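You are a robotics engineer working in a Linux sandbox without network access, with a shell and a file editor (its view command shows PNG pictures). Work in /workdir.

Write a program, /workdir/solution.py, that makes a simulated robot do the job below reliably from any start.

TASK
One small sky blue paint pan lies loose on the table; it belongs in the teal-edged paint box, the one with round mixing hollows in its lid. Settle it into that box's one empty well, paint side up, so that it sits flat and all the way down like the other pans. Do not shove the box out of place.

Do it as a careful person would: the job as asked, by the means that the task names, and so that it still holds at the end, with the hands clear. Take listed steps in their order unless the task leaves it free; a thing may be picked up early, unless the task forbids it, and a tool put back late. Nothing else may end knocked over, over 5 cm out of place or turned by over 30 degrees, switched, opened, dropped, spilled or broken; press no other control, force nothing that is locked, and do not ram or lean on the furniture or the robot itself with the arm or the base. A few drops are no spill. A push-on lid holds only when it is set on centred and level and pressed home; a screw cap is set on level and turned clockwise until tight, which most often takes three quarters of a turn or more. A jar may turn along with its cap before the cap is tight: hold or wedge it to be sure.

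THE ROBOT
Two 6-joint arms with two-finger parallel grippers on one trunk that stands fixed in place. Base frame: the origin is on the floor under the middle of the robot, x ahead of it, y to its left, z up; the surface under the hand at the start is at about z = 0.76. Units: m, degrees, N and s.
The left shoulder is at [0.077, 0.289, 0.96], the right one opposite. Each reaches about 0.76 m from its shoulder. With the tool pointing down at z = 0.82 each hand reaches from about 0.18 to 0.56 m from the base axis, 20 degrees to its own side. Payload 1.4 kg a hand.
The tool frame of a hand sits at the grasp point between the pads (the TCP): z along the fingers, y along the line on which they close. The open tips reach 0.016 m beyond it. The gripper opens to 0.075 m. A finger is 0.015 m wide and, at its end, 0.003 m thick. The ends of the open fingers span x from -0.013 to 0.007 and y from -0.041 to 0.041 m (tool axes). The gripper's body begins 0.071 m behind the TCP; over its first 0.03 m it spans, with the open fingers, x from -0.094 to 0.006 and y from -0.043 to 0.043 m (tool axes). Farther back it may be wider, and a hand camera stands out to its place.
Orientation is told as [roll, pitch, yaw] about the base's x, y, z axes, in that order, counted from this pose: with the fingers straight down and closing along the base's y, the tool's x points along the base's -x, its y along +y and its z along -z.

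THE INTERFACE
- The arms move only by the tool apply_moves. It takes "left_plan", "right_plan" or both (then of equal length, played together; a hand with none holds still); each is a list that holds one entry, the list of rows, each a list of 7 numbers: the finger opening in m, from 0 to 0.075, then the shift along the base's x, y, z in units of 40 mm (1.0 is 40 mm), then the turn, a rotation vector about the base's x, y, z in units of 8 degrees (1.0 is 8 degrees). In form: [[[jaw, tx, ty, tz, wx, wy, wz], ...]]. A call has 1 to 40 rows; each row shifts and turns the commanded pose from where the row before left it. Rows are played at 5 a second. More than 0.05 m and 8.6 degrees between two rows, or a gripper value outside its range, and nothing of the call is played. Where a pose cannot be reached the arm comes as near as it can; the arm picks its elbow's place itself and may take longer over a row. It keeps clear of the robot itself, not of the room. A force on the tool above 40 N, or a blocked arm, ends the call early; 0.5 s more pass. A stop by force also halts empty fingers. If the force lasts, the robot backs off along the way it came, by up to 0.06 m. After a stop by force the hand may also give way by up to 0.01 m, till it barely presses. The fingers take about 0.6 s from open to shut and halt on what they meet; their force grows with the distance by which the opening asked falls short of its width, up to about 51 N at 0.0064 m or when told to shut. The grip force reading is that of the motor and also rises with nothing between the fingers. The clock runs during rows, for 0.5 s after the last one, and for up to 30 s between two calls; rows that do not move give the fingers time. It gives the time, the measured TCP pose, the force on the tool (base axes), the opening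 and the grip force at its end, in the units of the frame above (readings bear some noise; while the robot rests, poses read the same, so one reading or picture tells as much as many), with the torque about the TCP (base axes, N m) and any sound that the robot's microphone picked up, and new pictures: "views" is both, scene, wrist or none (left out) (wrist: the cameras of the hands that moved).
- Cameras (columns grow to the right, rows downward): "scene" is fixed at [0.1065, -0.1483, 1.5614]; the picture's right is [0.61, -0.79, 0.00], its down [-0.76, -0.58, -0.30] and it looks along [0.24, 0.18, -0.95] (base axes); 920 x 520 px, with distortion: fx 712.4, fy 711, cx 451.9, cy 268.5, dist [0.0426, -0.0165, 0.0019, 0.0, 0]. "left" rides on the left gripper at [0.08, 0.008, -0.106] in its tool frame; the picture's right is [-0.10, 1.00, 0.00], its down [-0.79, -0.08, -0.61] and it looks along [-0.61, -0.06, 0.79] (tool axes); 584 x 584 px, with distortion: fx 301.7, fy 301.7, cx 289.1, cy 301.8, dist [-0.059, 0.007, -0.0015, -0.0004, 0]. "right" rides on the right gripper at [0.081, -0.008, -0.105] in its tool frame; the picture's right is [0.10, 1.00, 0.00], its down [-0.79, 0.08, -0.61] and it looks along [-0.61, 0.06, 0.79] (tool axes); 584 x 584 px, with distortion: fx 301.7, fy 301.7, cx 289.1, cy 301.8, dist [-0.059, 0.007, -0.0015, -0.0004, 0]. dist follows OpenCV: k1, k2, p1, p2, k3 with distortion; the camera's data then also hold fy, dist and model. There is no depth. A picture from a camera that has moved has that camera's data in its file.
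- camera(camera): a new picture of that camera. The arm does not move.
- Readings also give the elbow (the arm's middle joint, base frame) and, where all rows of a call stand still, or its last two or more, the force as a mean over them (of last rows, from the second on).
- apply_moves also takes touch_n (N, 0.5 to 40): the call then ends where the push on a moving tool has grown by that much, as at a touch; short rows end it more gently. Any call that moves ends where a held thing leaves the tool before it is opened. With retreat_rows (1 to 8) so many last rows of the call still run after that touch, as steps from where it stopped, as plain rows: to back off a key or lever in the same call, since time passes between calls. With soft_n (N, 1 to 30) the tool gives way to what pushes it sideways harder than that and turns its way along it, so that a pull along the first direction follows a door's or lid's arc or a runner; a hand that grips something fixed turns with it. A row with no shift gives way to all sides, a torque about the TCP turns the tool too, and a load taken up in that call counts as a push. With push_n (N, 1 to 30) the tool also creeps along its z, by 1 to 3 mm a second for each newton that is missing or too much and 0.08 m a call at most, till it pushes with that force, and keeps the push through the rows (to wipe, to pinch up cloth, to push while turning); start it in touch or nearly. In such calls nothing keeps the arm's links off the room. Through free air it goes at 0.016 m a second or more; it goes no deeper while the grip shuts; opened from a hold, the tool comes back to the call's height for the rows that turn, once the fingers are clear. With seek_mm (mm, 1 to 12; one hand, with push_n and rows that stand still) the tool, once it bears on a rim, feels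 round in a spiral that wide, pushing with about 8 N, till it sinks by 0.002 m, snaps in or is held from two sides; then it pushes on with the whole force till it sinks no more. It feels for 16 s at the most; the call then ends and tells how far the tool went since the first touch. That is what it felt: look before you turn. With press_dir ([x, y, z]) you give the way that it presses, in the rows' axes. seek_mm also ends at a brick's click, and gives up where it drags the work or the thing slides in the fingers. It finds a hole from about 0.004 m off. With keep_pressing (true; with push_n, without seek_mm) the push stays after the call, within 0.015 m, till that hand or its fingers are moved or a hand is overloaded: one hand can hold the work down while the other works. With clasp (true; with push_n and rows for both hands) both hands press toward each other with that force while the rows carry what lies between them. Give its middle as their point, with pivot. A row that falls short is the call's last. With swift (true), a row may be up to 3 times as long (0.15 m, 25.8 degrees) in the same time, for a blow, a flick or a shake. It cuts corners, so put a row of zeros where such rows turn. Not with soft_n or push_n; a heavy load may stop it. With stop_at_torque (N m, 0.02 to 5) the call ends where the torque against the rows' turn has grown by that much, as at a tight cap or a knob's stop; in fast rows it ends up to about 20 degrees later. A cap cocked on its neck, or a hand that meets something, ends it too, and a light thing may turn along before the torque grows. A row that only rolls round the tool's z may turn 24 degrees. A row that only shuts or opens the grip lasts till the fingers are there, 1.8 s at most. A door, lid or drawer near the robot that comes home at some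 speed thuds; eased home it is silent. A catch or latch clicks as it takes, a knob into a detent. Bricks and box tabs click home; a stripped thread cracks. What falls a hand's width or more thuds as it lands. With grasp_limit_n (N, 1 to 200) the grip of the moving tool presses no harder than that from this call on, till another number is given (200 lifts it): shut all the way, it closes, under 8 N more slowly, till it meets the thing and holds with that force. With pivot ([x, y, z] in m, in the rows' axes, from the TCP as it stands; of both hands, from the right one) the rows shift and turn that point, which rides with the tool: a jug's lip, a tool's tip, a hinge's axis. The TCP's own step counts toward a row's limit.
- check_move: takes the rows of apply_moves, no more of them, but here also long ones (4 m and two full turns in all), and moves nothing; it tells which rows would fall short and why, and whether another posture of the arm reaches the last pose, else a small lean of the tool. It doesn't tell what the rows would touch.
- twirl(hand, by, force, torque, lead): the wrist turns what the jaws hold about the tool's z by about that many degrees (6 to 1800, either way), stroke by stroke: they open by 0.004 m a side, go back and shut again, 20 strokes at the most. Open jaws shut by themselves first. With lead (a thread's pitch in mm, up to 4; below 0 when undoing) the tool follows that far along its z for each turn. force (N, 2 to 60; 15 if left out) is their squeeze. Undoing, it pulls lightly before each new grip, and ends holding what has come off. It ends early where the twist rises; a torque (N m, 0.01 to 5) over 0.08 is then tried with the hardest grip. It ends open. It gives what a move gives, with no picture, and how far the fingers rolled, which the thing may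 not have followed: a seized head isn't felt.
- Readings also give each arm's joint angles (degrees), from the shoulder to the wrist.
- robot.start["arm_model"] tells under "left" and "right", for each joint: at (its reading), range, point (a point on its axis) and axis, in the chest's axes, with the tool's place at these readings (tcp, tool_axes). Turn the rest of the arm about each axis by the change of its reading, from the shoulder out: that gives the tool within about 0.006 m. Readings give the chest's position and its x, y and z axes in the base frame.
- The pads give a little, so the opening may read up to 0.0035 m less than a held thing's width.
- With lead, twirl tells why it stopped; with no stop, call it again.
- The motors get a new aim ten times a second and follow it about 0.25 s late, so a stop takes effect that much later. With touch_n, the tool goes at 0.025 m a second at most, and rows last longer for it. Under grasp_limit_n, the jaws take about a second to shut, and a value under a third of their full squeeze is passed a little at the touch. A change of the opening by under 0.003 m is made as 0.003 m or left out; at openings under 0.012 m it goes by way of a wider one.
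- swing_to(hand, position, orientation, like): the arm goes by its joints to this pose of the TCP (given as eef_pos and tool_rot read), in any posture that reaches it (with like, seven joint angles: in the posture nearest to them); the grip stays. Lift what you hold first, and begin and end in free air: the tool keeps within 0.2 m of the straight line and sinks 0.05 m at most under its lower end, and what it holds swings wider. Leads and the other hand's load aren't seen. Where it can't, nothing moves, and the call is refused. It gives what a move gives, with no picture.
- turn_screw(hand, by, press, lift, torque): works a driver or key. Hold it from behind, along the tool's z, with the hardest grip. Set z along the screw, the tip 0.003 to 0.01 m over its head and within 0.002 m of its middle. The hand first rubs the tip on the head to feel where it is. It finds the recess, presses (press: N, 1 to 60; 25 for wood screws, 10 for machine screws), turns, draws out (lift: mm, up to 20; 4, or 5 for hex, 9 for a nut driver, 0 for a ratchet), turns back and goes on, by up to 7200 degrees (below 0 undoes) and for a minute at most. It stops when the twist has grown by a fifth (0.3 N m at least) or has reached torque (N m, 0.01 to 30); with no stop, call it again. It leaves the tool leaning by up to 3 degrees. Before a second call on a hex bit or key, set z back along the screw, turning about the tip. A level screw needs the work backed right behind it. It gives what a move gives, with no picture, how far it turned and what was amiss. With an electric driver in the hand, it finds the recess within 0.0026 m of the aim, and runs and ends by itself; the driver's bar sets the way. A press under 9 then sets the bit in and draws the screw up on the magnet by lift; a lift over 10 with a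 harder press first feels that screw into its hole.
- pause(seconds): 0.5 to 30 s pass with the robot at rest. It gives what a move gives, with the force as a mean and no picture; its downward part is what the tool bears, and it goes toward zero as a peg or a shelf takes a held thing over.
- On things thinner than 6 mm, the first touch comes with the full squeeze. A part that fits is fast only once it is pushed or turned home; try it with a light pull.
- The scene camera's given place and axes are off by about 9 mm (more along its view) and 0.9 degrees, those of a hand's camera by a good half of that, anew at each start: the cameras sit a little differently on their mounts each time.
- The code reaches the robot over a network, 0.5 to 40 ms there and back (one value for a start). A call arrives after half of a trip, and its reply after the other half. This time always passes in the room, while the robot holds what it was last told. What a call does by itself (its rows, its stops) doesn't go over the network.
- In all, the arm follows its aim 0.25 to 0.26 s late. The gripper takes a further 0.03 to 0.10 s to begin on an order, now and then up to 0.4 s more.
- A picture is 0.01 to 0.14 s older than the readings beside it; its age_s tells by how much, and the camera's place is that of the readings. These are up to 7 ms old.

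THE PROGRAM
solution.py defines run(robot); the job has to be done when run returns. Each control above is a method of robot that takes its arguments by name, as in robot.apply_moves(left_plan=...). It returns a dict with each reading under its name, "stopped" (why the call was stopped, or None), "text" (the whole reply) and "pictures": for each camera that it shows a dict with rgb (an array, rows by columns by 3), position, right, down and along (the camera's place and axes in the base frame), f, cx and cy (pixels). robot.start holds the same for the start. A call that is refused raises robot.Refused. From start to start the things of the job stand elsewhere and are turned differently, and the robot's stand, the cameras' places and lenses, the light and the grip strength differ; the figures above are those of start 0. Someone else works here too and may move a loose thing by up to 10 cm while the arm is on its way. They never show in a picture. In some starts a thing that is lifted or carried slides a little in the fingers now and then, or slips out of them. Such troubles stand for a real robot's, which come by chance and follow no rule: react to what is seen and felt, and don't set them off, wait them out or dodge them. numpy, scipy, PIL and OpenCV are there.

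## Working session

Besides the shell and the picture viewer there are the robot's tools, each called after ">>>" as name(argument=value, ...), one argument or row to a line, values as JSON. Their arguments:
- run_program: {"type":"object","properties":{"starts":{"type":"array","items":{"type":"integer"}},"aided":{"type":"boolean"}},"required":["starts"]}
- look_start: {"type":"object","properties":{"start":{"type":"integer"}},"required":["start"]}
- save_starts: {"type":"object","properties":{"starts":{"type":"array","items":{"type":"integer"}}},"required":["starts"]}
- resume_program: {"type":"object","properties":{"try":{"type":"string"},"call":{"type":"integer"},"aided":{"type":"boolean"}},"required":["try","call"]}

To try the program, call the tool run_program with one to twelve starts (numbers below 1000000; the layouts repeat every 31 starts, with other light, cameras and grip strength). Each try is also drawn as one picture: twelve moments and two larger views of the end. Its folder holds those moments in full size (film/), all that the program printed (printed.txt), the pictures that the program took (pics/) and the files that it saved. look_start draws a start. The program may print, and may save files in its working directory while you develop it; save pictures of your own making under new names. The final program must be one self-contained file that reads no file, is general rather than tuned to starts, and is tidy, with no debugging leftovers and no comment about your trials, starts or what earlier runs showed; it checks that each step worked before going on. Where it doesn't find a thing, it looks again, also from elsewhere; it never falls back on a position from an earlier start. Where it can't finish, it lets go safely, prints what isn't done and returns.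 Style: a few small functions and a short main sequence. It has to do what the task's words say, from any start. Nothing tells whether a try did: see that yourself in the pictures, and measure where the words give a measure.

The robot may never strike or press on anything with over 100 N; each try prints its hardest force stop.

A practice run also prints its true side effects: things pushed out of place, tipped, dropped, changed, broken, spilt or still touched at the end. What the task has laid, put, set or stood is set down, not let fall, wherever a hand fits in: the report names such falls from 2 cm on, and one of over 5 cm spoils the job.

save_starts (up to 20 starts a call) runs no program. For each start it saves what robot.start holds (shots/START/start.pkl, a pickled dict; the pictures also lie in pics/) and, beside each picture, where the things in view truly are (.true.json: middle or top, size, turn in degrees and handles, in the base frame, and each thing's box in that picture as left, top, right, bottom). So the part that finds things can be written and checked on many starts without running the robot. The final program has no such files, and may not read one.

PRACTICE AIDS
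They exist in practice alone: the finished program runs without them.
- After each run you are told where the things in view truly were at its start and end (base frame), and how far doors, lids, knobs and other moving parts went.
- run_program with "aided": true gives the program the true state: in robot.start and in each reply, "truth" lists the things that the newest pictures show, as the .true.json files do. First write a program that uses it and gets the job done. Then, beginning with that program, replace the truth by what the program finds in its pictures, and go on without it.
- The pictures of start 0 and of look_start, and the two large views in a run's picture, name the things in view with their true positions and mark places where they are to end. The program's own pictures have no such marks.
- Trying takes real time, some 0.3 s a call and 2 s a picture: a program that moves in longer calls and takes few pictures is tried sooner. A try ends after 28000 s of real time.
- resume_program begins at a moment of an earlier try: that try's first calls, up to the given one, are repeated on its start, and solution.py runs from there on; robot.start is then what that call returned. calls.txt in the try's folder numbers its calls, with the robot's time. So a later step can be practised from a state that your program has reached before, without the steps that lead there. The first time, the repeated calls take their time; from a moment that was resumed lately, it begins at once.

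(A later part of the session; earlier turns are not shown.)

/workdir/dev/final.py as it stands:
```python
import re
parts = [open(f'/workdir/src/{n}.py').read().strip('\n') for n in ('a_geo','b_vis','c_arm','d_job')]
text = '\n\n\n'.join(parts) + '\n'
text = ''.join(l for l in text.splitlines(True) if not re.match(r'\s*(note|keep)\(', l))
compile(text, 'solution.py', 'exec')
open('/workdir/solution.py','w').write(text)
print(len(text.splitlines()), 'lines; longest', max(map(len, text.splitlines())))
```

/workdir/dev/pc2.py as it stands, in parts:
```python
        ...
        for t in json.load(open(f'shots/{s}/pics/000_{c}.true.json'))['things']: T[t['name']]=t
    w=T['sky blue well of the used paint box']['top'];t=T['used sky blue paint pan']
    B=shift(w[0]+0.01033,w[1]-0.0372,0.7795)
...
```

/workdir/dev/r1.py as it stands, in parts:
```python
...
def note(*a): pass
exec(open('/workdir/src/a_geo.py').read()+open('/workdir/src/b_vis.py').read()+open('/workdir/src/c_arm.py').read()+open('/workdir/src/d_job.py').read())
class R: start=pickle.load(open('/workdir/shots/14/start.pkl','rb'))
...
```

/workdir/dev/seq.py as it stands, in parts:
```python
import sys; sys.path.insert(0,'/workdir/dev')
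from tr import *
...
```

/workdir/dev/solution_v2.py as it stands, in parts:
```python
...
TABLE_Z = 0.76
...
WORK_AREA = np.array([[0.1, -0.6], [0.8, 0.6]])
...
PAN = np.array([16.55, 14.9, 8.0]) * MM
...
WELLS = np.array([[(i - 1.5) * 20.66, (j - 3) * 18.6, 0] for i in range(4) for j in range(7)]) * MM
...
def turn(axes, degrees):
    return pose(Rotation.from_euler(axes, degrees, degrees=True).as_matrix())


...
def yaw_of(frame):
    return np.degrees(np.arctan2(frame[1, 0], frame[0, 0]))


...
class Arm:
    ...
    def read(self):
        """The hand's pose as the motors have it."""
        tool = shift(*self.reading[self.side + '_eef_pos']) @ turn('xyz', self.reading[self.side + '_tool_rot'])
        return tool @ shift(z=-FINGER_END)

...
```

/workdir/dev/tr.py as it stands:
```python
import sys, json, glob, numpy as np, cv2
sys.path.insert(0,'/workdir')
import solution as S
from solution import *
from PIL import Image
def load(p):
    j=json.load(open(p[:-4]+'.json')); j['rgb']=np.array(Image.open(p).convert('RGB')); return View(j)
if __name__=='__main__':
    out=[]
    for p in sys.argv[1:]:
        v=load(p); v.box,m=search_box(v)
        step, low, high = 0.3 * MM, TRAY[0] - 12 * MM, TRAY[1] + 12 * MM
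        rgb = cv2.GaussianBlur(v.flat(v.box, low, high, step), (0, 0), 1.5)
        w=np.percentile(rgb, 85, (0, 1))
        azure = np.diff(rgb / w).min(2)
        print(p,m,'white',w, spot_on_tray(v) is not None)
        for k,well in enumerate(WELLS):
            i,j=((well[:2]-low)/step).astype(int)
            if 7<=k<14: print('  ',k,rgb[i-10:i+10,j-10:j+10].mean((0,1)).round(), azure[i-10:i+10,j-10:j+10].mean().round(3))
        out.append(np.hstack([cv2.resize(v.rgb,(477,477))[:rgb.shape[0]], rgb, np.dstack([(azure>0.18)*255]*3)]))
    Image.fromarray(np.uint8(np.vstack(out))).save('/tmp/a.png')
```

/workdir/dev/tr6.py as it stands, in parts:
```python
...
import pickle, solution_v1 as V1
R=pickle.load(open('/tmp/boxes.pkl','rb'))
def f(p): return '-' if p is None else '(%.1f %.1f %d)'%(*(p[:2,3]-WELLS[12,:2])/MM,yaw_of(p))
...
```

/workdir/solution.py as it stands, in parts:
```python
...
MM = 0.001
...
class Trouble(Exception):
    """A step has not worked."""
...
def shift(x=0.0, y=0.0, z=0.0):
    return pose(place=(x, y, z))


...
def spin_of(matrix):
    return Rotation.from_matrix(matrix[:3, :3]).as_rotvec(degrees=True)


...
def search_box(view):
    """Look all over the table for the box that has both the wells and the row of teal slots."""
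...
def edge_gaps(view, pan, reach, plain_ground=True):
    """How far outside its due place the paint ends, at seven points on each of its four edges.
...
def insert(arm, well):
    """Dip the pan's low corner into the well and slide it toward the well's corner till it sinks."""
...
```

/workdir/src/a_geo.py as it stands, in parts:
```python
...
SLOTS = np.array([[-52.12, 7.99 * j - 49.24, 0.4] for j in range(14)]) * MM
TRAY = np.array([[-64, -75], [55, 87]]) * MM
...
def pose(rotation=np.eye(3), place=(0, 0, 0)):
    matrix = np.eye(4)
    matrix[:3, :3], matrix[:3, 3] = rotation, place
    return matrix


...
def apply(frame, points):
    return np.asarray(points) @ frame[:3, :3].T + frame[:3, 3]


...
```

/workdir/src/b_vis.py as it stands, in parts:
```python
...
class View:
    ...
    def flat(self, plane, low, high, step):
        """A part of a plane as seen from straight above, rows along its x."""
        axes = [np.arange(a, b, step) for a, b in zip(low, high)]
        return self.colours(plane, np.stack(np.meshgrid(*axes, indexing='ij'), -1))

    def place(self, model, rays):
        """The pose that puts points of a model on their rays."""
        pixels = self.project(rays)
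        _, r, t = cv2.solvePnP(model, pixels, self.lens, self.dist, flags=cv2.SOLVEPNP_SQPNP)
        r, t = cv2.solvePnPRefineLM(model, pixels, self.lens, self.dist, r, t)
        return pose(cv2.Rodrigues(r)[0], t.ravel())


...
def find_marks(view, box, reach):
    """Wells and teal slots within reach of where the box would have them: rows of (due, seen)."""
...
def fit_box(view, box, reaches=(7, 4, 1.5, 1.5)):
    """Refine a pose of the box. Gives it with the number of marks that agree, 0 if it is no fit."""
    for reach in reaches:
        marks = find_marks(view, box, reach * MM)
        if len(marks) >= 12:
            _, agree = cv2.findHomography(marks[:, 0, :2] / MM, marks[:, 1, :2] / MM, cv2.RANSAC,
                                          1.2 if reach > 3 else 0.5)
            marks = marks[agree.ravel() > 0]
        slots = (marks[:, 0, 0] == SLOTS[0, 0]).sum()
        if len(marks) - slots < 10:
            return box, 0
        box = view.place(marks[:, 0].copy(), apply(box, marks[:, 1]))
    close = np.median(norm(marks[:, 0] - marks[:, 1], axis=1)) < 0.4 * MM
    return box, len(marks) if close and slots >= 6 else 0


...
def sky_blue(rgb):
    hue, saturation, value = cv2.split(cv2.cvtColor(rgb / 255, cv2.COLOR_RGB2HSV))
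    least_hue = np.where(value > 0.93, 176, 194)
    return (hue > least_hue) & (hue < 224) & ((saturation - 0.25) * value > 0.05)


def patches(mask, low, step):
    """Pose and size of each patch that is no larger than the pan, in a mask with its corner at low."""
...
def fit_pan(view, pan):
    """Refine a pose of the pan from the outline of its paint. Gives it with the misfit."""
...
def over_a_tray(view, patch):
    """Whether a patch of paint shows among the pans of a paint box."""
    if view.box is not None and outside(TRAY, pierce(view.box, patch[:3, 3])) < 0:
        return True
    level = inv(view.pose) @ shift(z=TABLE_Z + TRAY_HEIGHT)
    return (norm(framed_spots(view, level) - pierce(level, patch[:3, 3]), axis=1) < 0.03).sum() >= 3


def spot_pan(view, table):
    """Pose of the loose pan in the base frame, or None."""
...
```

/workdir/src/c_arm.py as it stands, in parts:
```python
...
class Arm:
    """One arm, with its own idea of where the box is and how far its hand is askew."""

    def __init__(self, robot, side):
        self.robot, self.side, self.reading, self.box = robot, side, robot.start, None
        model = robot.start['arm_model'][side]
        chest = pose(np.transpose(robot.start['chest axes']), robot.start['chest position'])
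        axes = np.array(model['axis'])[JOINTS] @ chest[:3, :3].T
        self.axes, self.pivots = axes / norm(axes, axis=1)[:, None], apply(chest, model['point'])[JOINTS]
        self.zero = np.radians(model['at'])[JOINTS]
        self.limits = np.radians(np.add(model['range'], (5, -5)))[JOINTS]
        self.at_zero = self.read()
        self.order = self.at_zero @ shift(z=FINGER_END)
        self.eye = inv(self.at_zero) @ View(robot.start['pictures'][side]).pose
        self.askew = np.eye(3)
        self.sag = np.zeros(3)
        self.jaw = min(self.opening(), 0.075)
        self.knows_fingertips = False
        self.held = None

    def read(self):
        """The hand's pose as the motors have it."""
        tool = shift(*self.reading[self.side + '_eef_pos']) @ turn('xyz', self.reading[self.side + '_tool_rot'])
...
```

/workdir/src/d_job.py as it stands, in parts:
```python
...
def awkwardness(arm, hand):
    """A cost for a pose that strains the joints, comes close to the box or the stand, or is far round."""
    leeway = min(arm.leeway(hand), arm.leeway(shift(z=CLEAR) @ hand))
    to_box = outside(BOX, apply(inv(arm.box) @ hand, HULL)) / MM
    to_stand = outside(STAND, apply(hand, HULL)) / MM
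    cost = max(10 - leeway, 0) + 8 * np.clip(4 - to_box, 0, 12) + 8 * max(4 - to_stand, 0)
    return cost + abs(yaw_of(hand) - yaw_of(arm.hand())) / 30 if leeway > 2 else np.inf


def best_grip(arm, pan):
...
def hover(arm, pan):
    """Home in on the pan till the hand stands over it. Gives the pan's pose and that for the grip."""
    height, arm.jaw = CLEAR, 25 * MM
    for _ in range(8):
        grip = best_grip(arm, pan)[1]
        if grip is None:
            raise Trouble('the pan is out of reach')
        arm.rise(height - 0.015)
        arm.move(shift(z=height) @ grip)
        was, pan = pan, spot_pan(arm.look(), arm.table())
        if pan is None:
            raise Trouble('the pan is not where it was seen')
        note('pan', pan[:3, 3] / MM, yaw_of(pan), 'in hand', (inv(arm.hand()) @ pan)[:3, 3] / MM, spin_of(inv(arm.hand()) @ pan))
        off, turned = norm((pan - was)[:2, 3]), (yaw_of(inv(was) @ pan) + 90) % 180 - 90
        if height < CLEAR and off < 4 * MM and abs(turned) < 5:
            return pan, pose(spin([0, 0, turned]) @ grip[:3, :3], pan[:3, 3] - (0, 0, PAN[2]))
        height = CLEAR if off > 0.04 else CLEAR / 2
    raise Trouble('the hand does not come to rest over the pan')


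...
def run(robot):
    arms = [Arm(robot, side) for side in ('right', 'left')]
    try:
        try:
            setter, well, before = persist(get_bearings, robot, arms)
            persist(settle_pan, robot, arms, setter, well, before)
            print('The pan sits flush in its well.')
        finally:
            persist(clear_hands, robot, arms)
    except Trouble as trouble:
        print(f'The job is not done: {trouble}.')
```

View /tmp/a.png

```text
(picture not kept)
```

View /tmp/b.png

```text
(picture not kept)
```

```bash
cd /workdir && cmp solution.py dev/solution_v2.py && cat > dev/tr7.py <<'E'
import sys; sys.path.insert(0,'/workdir/dev')
from tr import *
import pickle
np.set_printoptions(suppress=True,linewidth=200,precision=2)
L=pickle.load(open('runs/025_start174/log.pkl','rb'))
r=[r for r in L if r.get('held') is not None][0]
eye,held0=r['eye'],r['held']
for n in (42,157,159,161,164,166,200,202,205,207,209,241,243,246,248,250,252,254):
    v=load(f'runs/024_start174/pics/{n:03d}_right.png'); box,m=search_box(v)
    held=held0.copy()
    for reach in (4,3,2,2):
        far,_,near,_=np.median(edge_gaps(v,inv(eye)@held,reach*MM,False),1); held=held@shift(x=-near)
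    print(n,m,held[:3,3]/MM,round((far+near)/MM,2))
E
python3 dev/tr7.py; grep -h ' OFF ' runs/025_start174/notes.txt | cut -c1-120; grep -h ' OFF ' runs/02[05]*/notes.txt runs/01[46]*/notes.txt | sed 's/.*\] \(-\?[0-9.]*\) OFF.*/\1/' | sort -n | awk '{a[NR]=$1}END{print NR,a[1],a[int(NR*.05)],a[int(NR/2)],a[int(NR*.95)],a[NR]}'; sed -n '20,60p' runs/024_start174/calls.txt | awk '{printf "%s:%s ",$1,$2}'
```

```text
42 0 [-0.35  0.    4.8 ] -0.66
157 37 [-0.17  0.    4.8 ] -0.49
159 30 [-0.13  0.    4.8 ] -0.56
161 34 [-0.14  0.    4.8 ] -0.53
164 29 [-0.18  0.    4.8 ] -0.45
166 0 [-0.2  0.   4.8] -0.41
200 31 [0.75 0.   4.8 ] -0.45
202 32 [0.81 0.   4.8 ] -0.62
205 32 [0.76 0.   4.8 ] -0.46
207 30 [0.74 0.   4.8 ] -0.34
209 0 [0.76 0.   4.8 ] -0.38
241 31 [0.54 0.   4.8 ] -0.2
243 35 [0.63 0.   4.8 ] -0.56
246 33 [0.61 0.   4.8 ] -0.44
248 32 [0.63 0.   4.8 ] -0.46
250 30 [0.59 0.   4.8 ] -0.34
252 29 [0.6 0.  4.8] -0.39
254 31 [0.64 0.   4.8 ] -0.45
[32]   held [-1.49  0.00  4.80] -0.59 OFF [-2.80 -0.56  9.52] [ 2.48 -3.73  0.14] 14.40
[34]   held [-1.43  0.00  4.80] -0.68 OFF [2.25 1.33 4.51] [ 4.21 -4.46  0.04] 14.40
[36]   held [-1.41  0.00  4.80] -0.66 OFF [1.19 0.86 3.35] [ 3.97 -3.99  0.05] 14.40
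[38]   held [-1.48  0.00  4.80] -0.47 OFF [ 1.59  1.35 -0.34] [ 4.11 -4.28 -0.06] 14.40
[40]   held [-1.45 -0.00  4.84] -0.56 OFF [ 1.55  1.36 -0.26] [ 4.36 -4.27 -0.16] 14.40
[42]   held [-1.43  0.00  4.80] -0.58 OFF [ 0.06 -0.09 -1.39] [ 4.50 -4.32 -0.09] 14.40
[44]   held [-1.43  0.00  4.80] -0.58 OFF [ 0.18 -0.44 -2.46] [ 4.47 -4.40 -0.21] 14.40
208 -1.13 -1.09 -0.80 -0.45 -0.00
20:31.5 21:32.2 22:34.9 23:35.6 24:42.7 25:48.6 26:52.2 27:55.7 28:59.6 29:61.6 30:63.1 31:66.6 32:67.3 33:69.6 34:71.8 35:78.3 36:81.8 37:85.1 38:86.5 39:91.2 40:92.7 41:93.7 42:95.6 43:96.3 44:97.3 45:99.0 46:101.3 47:102.0 48:105.7 49:106.5 50:110.2 51:111.7 52:112.5 53:115.2 54:116.0 55:118.9 56:119.6 57:121.7 58:122.4 59:123.8 60:124.8 
```

```bash
cd /workdir && cat > dev/tr8.py <<'E'
import sys; sys.path.insert(0,'/workdir/dev')
from tr import *
np.set_printoptions(suppress=True,linewidth=200,precision=2)
out=[]
for n,ref in ((42,157),(166,164),(209,207),(157,159)):
    r=load(f'runs/024_start174/pics/{ref:03d}_right.png'); b,m=search_box(r)
    v=load(f'runs/024_start174/pics/{n:03d}_right.png'); box=inv(v.pose)@r.pose@b
    for reach in (7,4,1.5,1.5):
        marks=find_marks(v,box,reach*MM); s0=(marks[:,0,0]==SLOTS[0,0]); allm=marks; pre=box
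        _, agree = cv2.findHomography(marks[:, 0, :2] / MM, marks[:, 1, :2] / MM, cv2.RANSAC,1.2 if reach > 3 else 0.5)
        marks=marks[agree.ravel()>0]; s=(marks[:,0,0]==SLOTS[0,0])
        box=v.place(marks[:, 0].copy(), apply(box, marks[:, 1]))
        print(n,reach,'found',(~s0).sum(),s0.sum(),'agree',(~s).sum(),s.sum(),'median',round(np.median(norm(marks[:,0]-marks[:,1],axis=1))/MM,2))
    low=TRAY[0]; im=np.uint8(v.flat(pre,low,TRAY[1],0.00025)).copy()
    for (due,seen),a in zip(allm,agree.ravel()):
        cv2.circle(im,tuple(int(x) for x in ((seen[:2]-low)/0.00025)[::-1]),3,(0,0,0) if a else (255,0,0),-1)
    out.append(im)
Image.fromarray(np.vstack([np.hstack(out[:2]),np.hstack(out[2:])])).save('/tmp/a.png')
E
python3 dev/tr8.py
```

```text
42 7 found 21 14 agree 21 14 median 0.49
42 4 found 21 14 agree 21 14 median 0.42
42 1.5 found 22 14 agree 16 14 median 0.35
42 1.5 found 21 14 agree 20 13 median 0.43
166 7 found 21 14 agree 21 14 median 0.46
166 4 found 21 14 agree 21 14 median 0.42
166 1.5 found 22 14 agree 17 14 median 0.39
166 1.5 found 22 14 agree 15 14 median 0.42
209 7 found 18 14 agree 18 14 median 0.51
209 4 found 18 14 agree 18 14 median 0.44
209 1.5 found 19 14 agree 12 14 median 0.46
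209 1.5 found 19 14 agree 12 14 median 0.42
157 7 found 22 14 agree 22 14 median 0.39
157 4 found 22 14 agree 22 14 median 0.35
157 1.5 found 24 14 agree 23 14 median 0.28
157 1.5 found 24 14 agree 23 14 median 0.28
```

View /tmp/a.png

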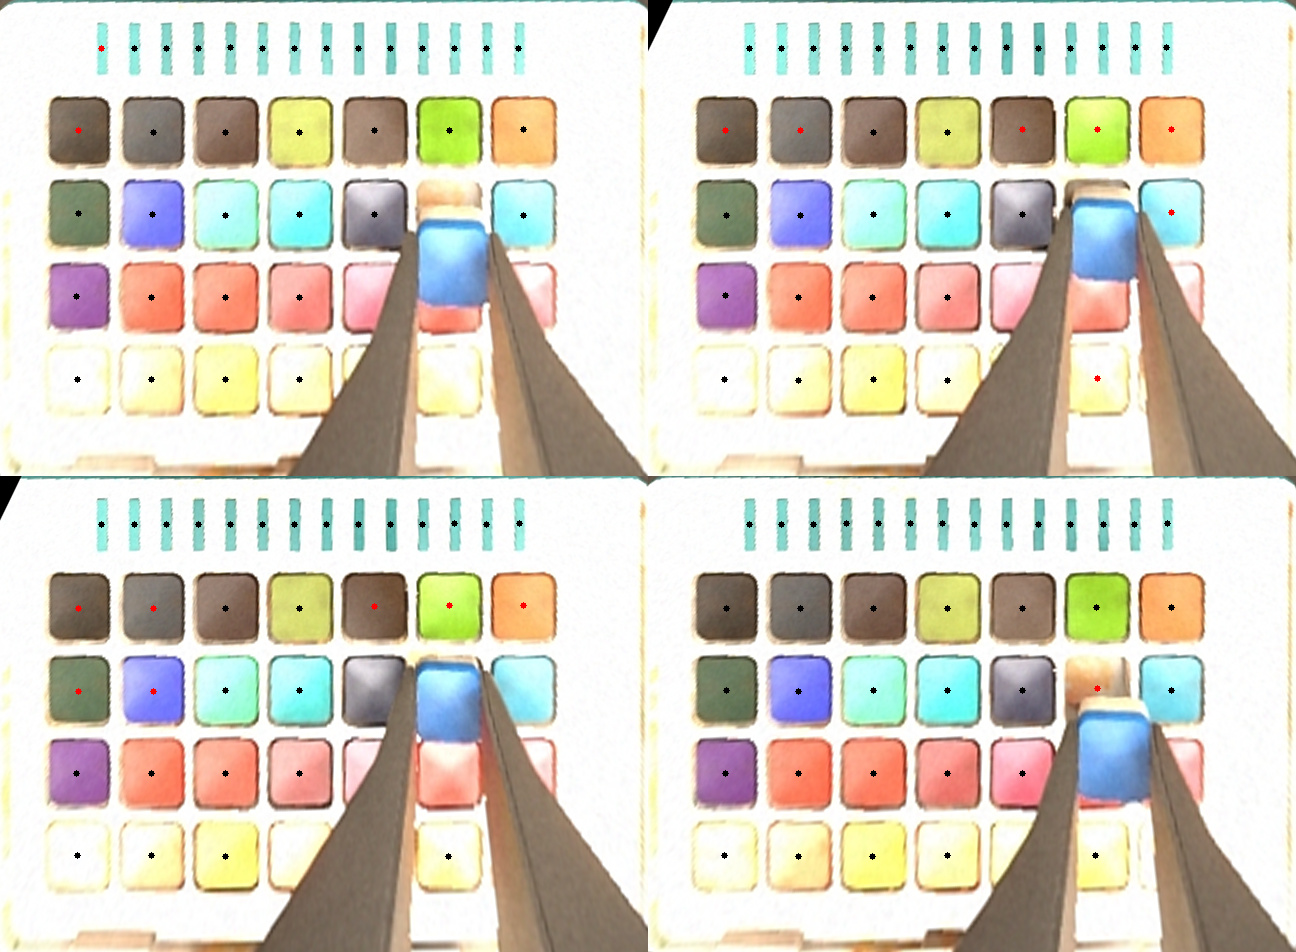

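```bash
cd /workdir && python3 - <<'E'
b=open('src/b_vis.py').read()
assert '1.2 if reach > 3 else 0.5)' in b and 'axis=1)) < 0.4 * MM' in b
b=b.replace('1.2 if reach > 3 else 0.5)','1.2 if reach > 3 else 0.7)').replace('axis=1)) < 0.4 * MM','axis=1)) < 0.65 * MM')
open('src/b_vis.py','w').write(b)
E
python3 dev/final.py
cat > dev/tr9.py <<'E'
import sys; sys.path.insert(0,'/workdir/dev')
from tr import *
import solution_v2 as V2, pickle
np.set_printoptions(suppress=True,linewidth=200,precision=2)
cv2.setNumThreads(1)
if sys.argv[1]=='a':
    n=bad=gain=lost=0
    for p in sorted(glob.glob('shots/*/pics/*.png')):
        v=load(p); b,m=search_box(v); b2,m2=V2.search_box(v)
        T=[t for f in glob.glob(p.rsplit('/',1)[0]+'/*.true.json') for t in json.load(open(f))['things'] if t['name'].startswith('sky blue well')]
        n+=m>=22; gain+=m>=22>m2; lost+=m2>=22>m
        if m>=22 and T:
            e=apply(v.pose@b,WELLS[12])[:2]-T[0]['top'][:2]
            if norm(e)>0.04 or abs(yaw_of(v.pose@b))>8 or m2<22 or norm((b-b2)[:2,3])>0.003: print(p,m,m2,e/MM,yaw_of(v.pose@b))
    print('found',n,'gained',gain,'lost',lost)
else:
    for n in (42,166,209): print(n,search_box(load(f'runs/024_start174/pics/{n:03d}_right.png'))[1])
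    R=pickle.load(open('/tmp/boxes.pkl','rb')); D=[]
    for d,rs in R.items():
        for p,box,m in rs:
            if inv(box)[2,3]<0.14:
                v=load(p); b,k=fit_box(v,box); b2,k2=V2.fit_box(v,box)
                if k and k2: D.append(np.r_[(apply(inv(b2)@b,WELLS[12])-WELLS[12])/MM,k-k2])
                else: print(p,k,k2)
    D=np.array(D); print(len(D),D.mean(0),D.std(0),np.abs(D).max(0))
    for p in sorted(glob.glob('runs/024_start174/pics/0[6-9]*_right.png')):
        v=load(p); level = inv(v.pose) @ shift(z=TABLE_Z + PAN[2]); step=0.7*MM
        P=list(patches(sky_blue(v.flat(level, *WORK_AREA, step)), WORK_AREA[0], step))
        s=spot_pan(v,TABLE_Z)
        print(p[-13:],v.pose[:3,3],None if s is None else s[:3,3]/MM,[(sz/MM,round(min(fit_pan(v,level@q@turn('z',a))[1] for a in (0,90))/MM,2)) for q,sz in P if not over_a_tray(v,level@q) and sz.min()>5*MM])
E
export OMP_NUM_THREADS=1 OPENBLAS_NUM_THREADS=1; python3 dev/tr9.py a > /tmp/o1 & python3 dev/tr9.py b; wait; cat /tmp/o1
```

```text
887 lines; longest 119
42 35
166 34
209 32
421 [-0.    0.   -0.    0.14] [0.01 0.01 0.02 0.45] [0.05 0.03 0.1  5.  ]
062_right.png [0.21 0.04 0.95] [294.68  44.29 775.15] [(array([16.1, 16.1]), np.float64(0.06))]
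065_right.png [0.21 0.04 0.93] [317.67 116.68 776.12] [(array([18.2, 14.7]), np.float64(0.09))]
069_right.png [0.2  0.12 0.94] None [(array([ 8.4, 14. ]), np.float64(0.16))]
071_right.png [ 0.23 -0.04  0.95] [326.13 114.37 772.74] [(array([17.5, 16.1]), np.float64(0.04))]
074_right.png [0.23 0.11 0.96] [316.02 119.51 776.46] [(array([17.5, 16.8]), np.float64(0.06))]
076_right.png [0.2  0.12 0.9 ] None []
081_right.png [ 0.26 -0.09  0.97] [328.51 113.41 771.88] [(array([16.8, 17.5]), np.float64(0.21))]
082_right.png [ 0.26 -0.09  0.97] [328.7  113.85 771.51] [(array([17.5, 16.8]), np.float64(0.22))]
086_right.png [0.4  0.12 0.96] [312.64 125.29 777.38] [(array([16.8, 16.8]), np.float64(0.06))]
089_right.png [0.21 0.12 0.9 ] None [(array([ 5.6, 10.5]), np.float64(0.44))]
093_right.png [ 0.26 -0.09  0.96] None [(array([16.1, 16.1]), np.float64(1.02))]
094_right.png [ 0.26 -0.09  0.96] None [(array([16.8, 16.1]), np.float64(1.03))]
shots/27/pics/000_left.png 35 0 [-14.41  19.47] 2.0095789989883435
shots/7/pics/000_left.png 22 21 [-3.97 10.69] -0.14931351770449722
found 97 gained 2 lost 0
```

```bash
cd /workdir && python3 - <<'E'
def sub(f,*pairs):
    t=open(f).read()
    for a,b in pairs:
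        assert t.count(a)==1,a
        t=t.replace(a,b)
    open(f,'w').write(t)
sub('src/c_arm.py',
 ('def __init__(self, robot, side):','def __init__(self, robot, side, blind_spots):'),
 ('''        self.held = None

''','''        self.held = None
        self.blind_spots = blind_spots  # grips over which either hand has lost sight of the pan, as in glare

'''))
sub('src/d_job.py',
 ('"""A cost for a pose that strains the joints, comes close to the box or the stand, or is far round."""',
  '"""A cost for a pose that strains the joints, is close to the box or the stand, sees badly or is far round."""'),
 ('''8 * max(4 - to_stand, 0)
''','''8 * max(4 - to_stand, 0)
    cost += 10 * sum(norm((hand - spot)[:2, 3]) < 20 * MM and norm(spin_of(hand @ inv(spot))) < 45
                     for spot in arm.blind_spots)
'''),
 ('''        if pan is None:
            raise Trouble('the pan is not where it was seen')''','''        if pan is None:
            arm.blind_spots.append(grip)
            raise Trouble('the pan is not where it was seen')'''),
 ('''    arms = [Arm(robot, side) for side in ('right', 'left')]''','''    blind_spots = []
    arms = [Arm(robot, side, blind_spots) for side in ('right', 'left')]'''))
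E
python3 dev/final.py; grep -nE 'note|keep\(|truth|open\(|pickle' solution.py; diff dev/solution_v2.py solution.py; cp solution.py dev/solution_v3.py; python3 -c "print([s%31 for s in (174,7001,7012,7023,7034,7045,7056,7067,7078,7089,7100)])"
```

```text
892 lines; longest 119
203c203
<                                           1.2 if reach > 3 else 0.5)
---
>                                           1.2 if reach > 3 else 0.7)
209c209
<     close = np.median(norm(marks[:, 0] - marks[:, 1], axis=1)) < 0.4 * MM
---
>     close = np.median(norm(marks[:, 0] - marks[:, 1], axis=1)) < 0.65 * MM
379c379
<     def __init__(self, robot, side):
---
>     def __init__(self, robot, side, blind_spots):
394a395
>         self.blind_spots = blind_spots  # grips over which either hand has lost sight of the pan, as in glare
658c659
<     """A cost for a pose that strains the joints, comes close to the box or the stand, or is far round."""
---
>     """A cost for a pose that strains the joints, is close to the box or the stand, sees badly or is far round."""
662a664,665
>     cost += 10 * sum(norm((hand - spot)[:2, 3]) < 20 * MM and norm(spin_of(hand @ inv(spot))) < 45
>                      for spot in arm.blind_spots)
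685a689
>             arm.blind_spots.append(grip)
878c882,883
<     arms = [Arm(robot, side) for side in ('right', 'left')]
---
>     blind_spots = []
>     arms = [Arm(robot, side, blind_spots) for side in ('right', 'left')]
[19, 26, 6, 17, 28, 8, 19, 30, 10, 21, 1]
```

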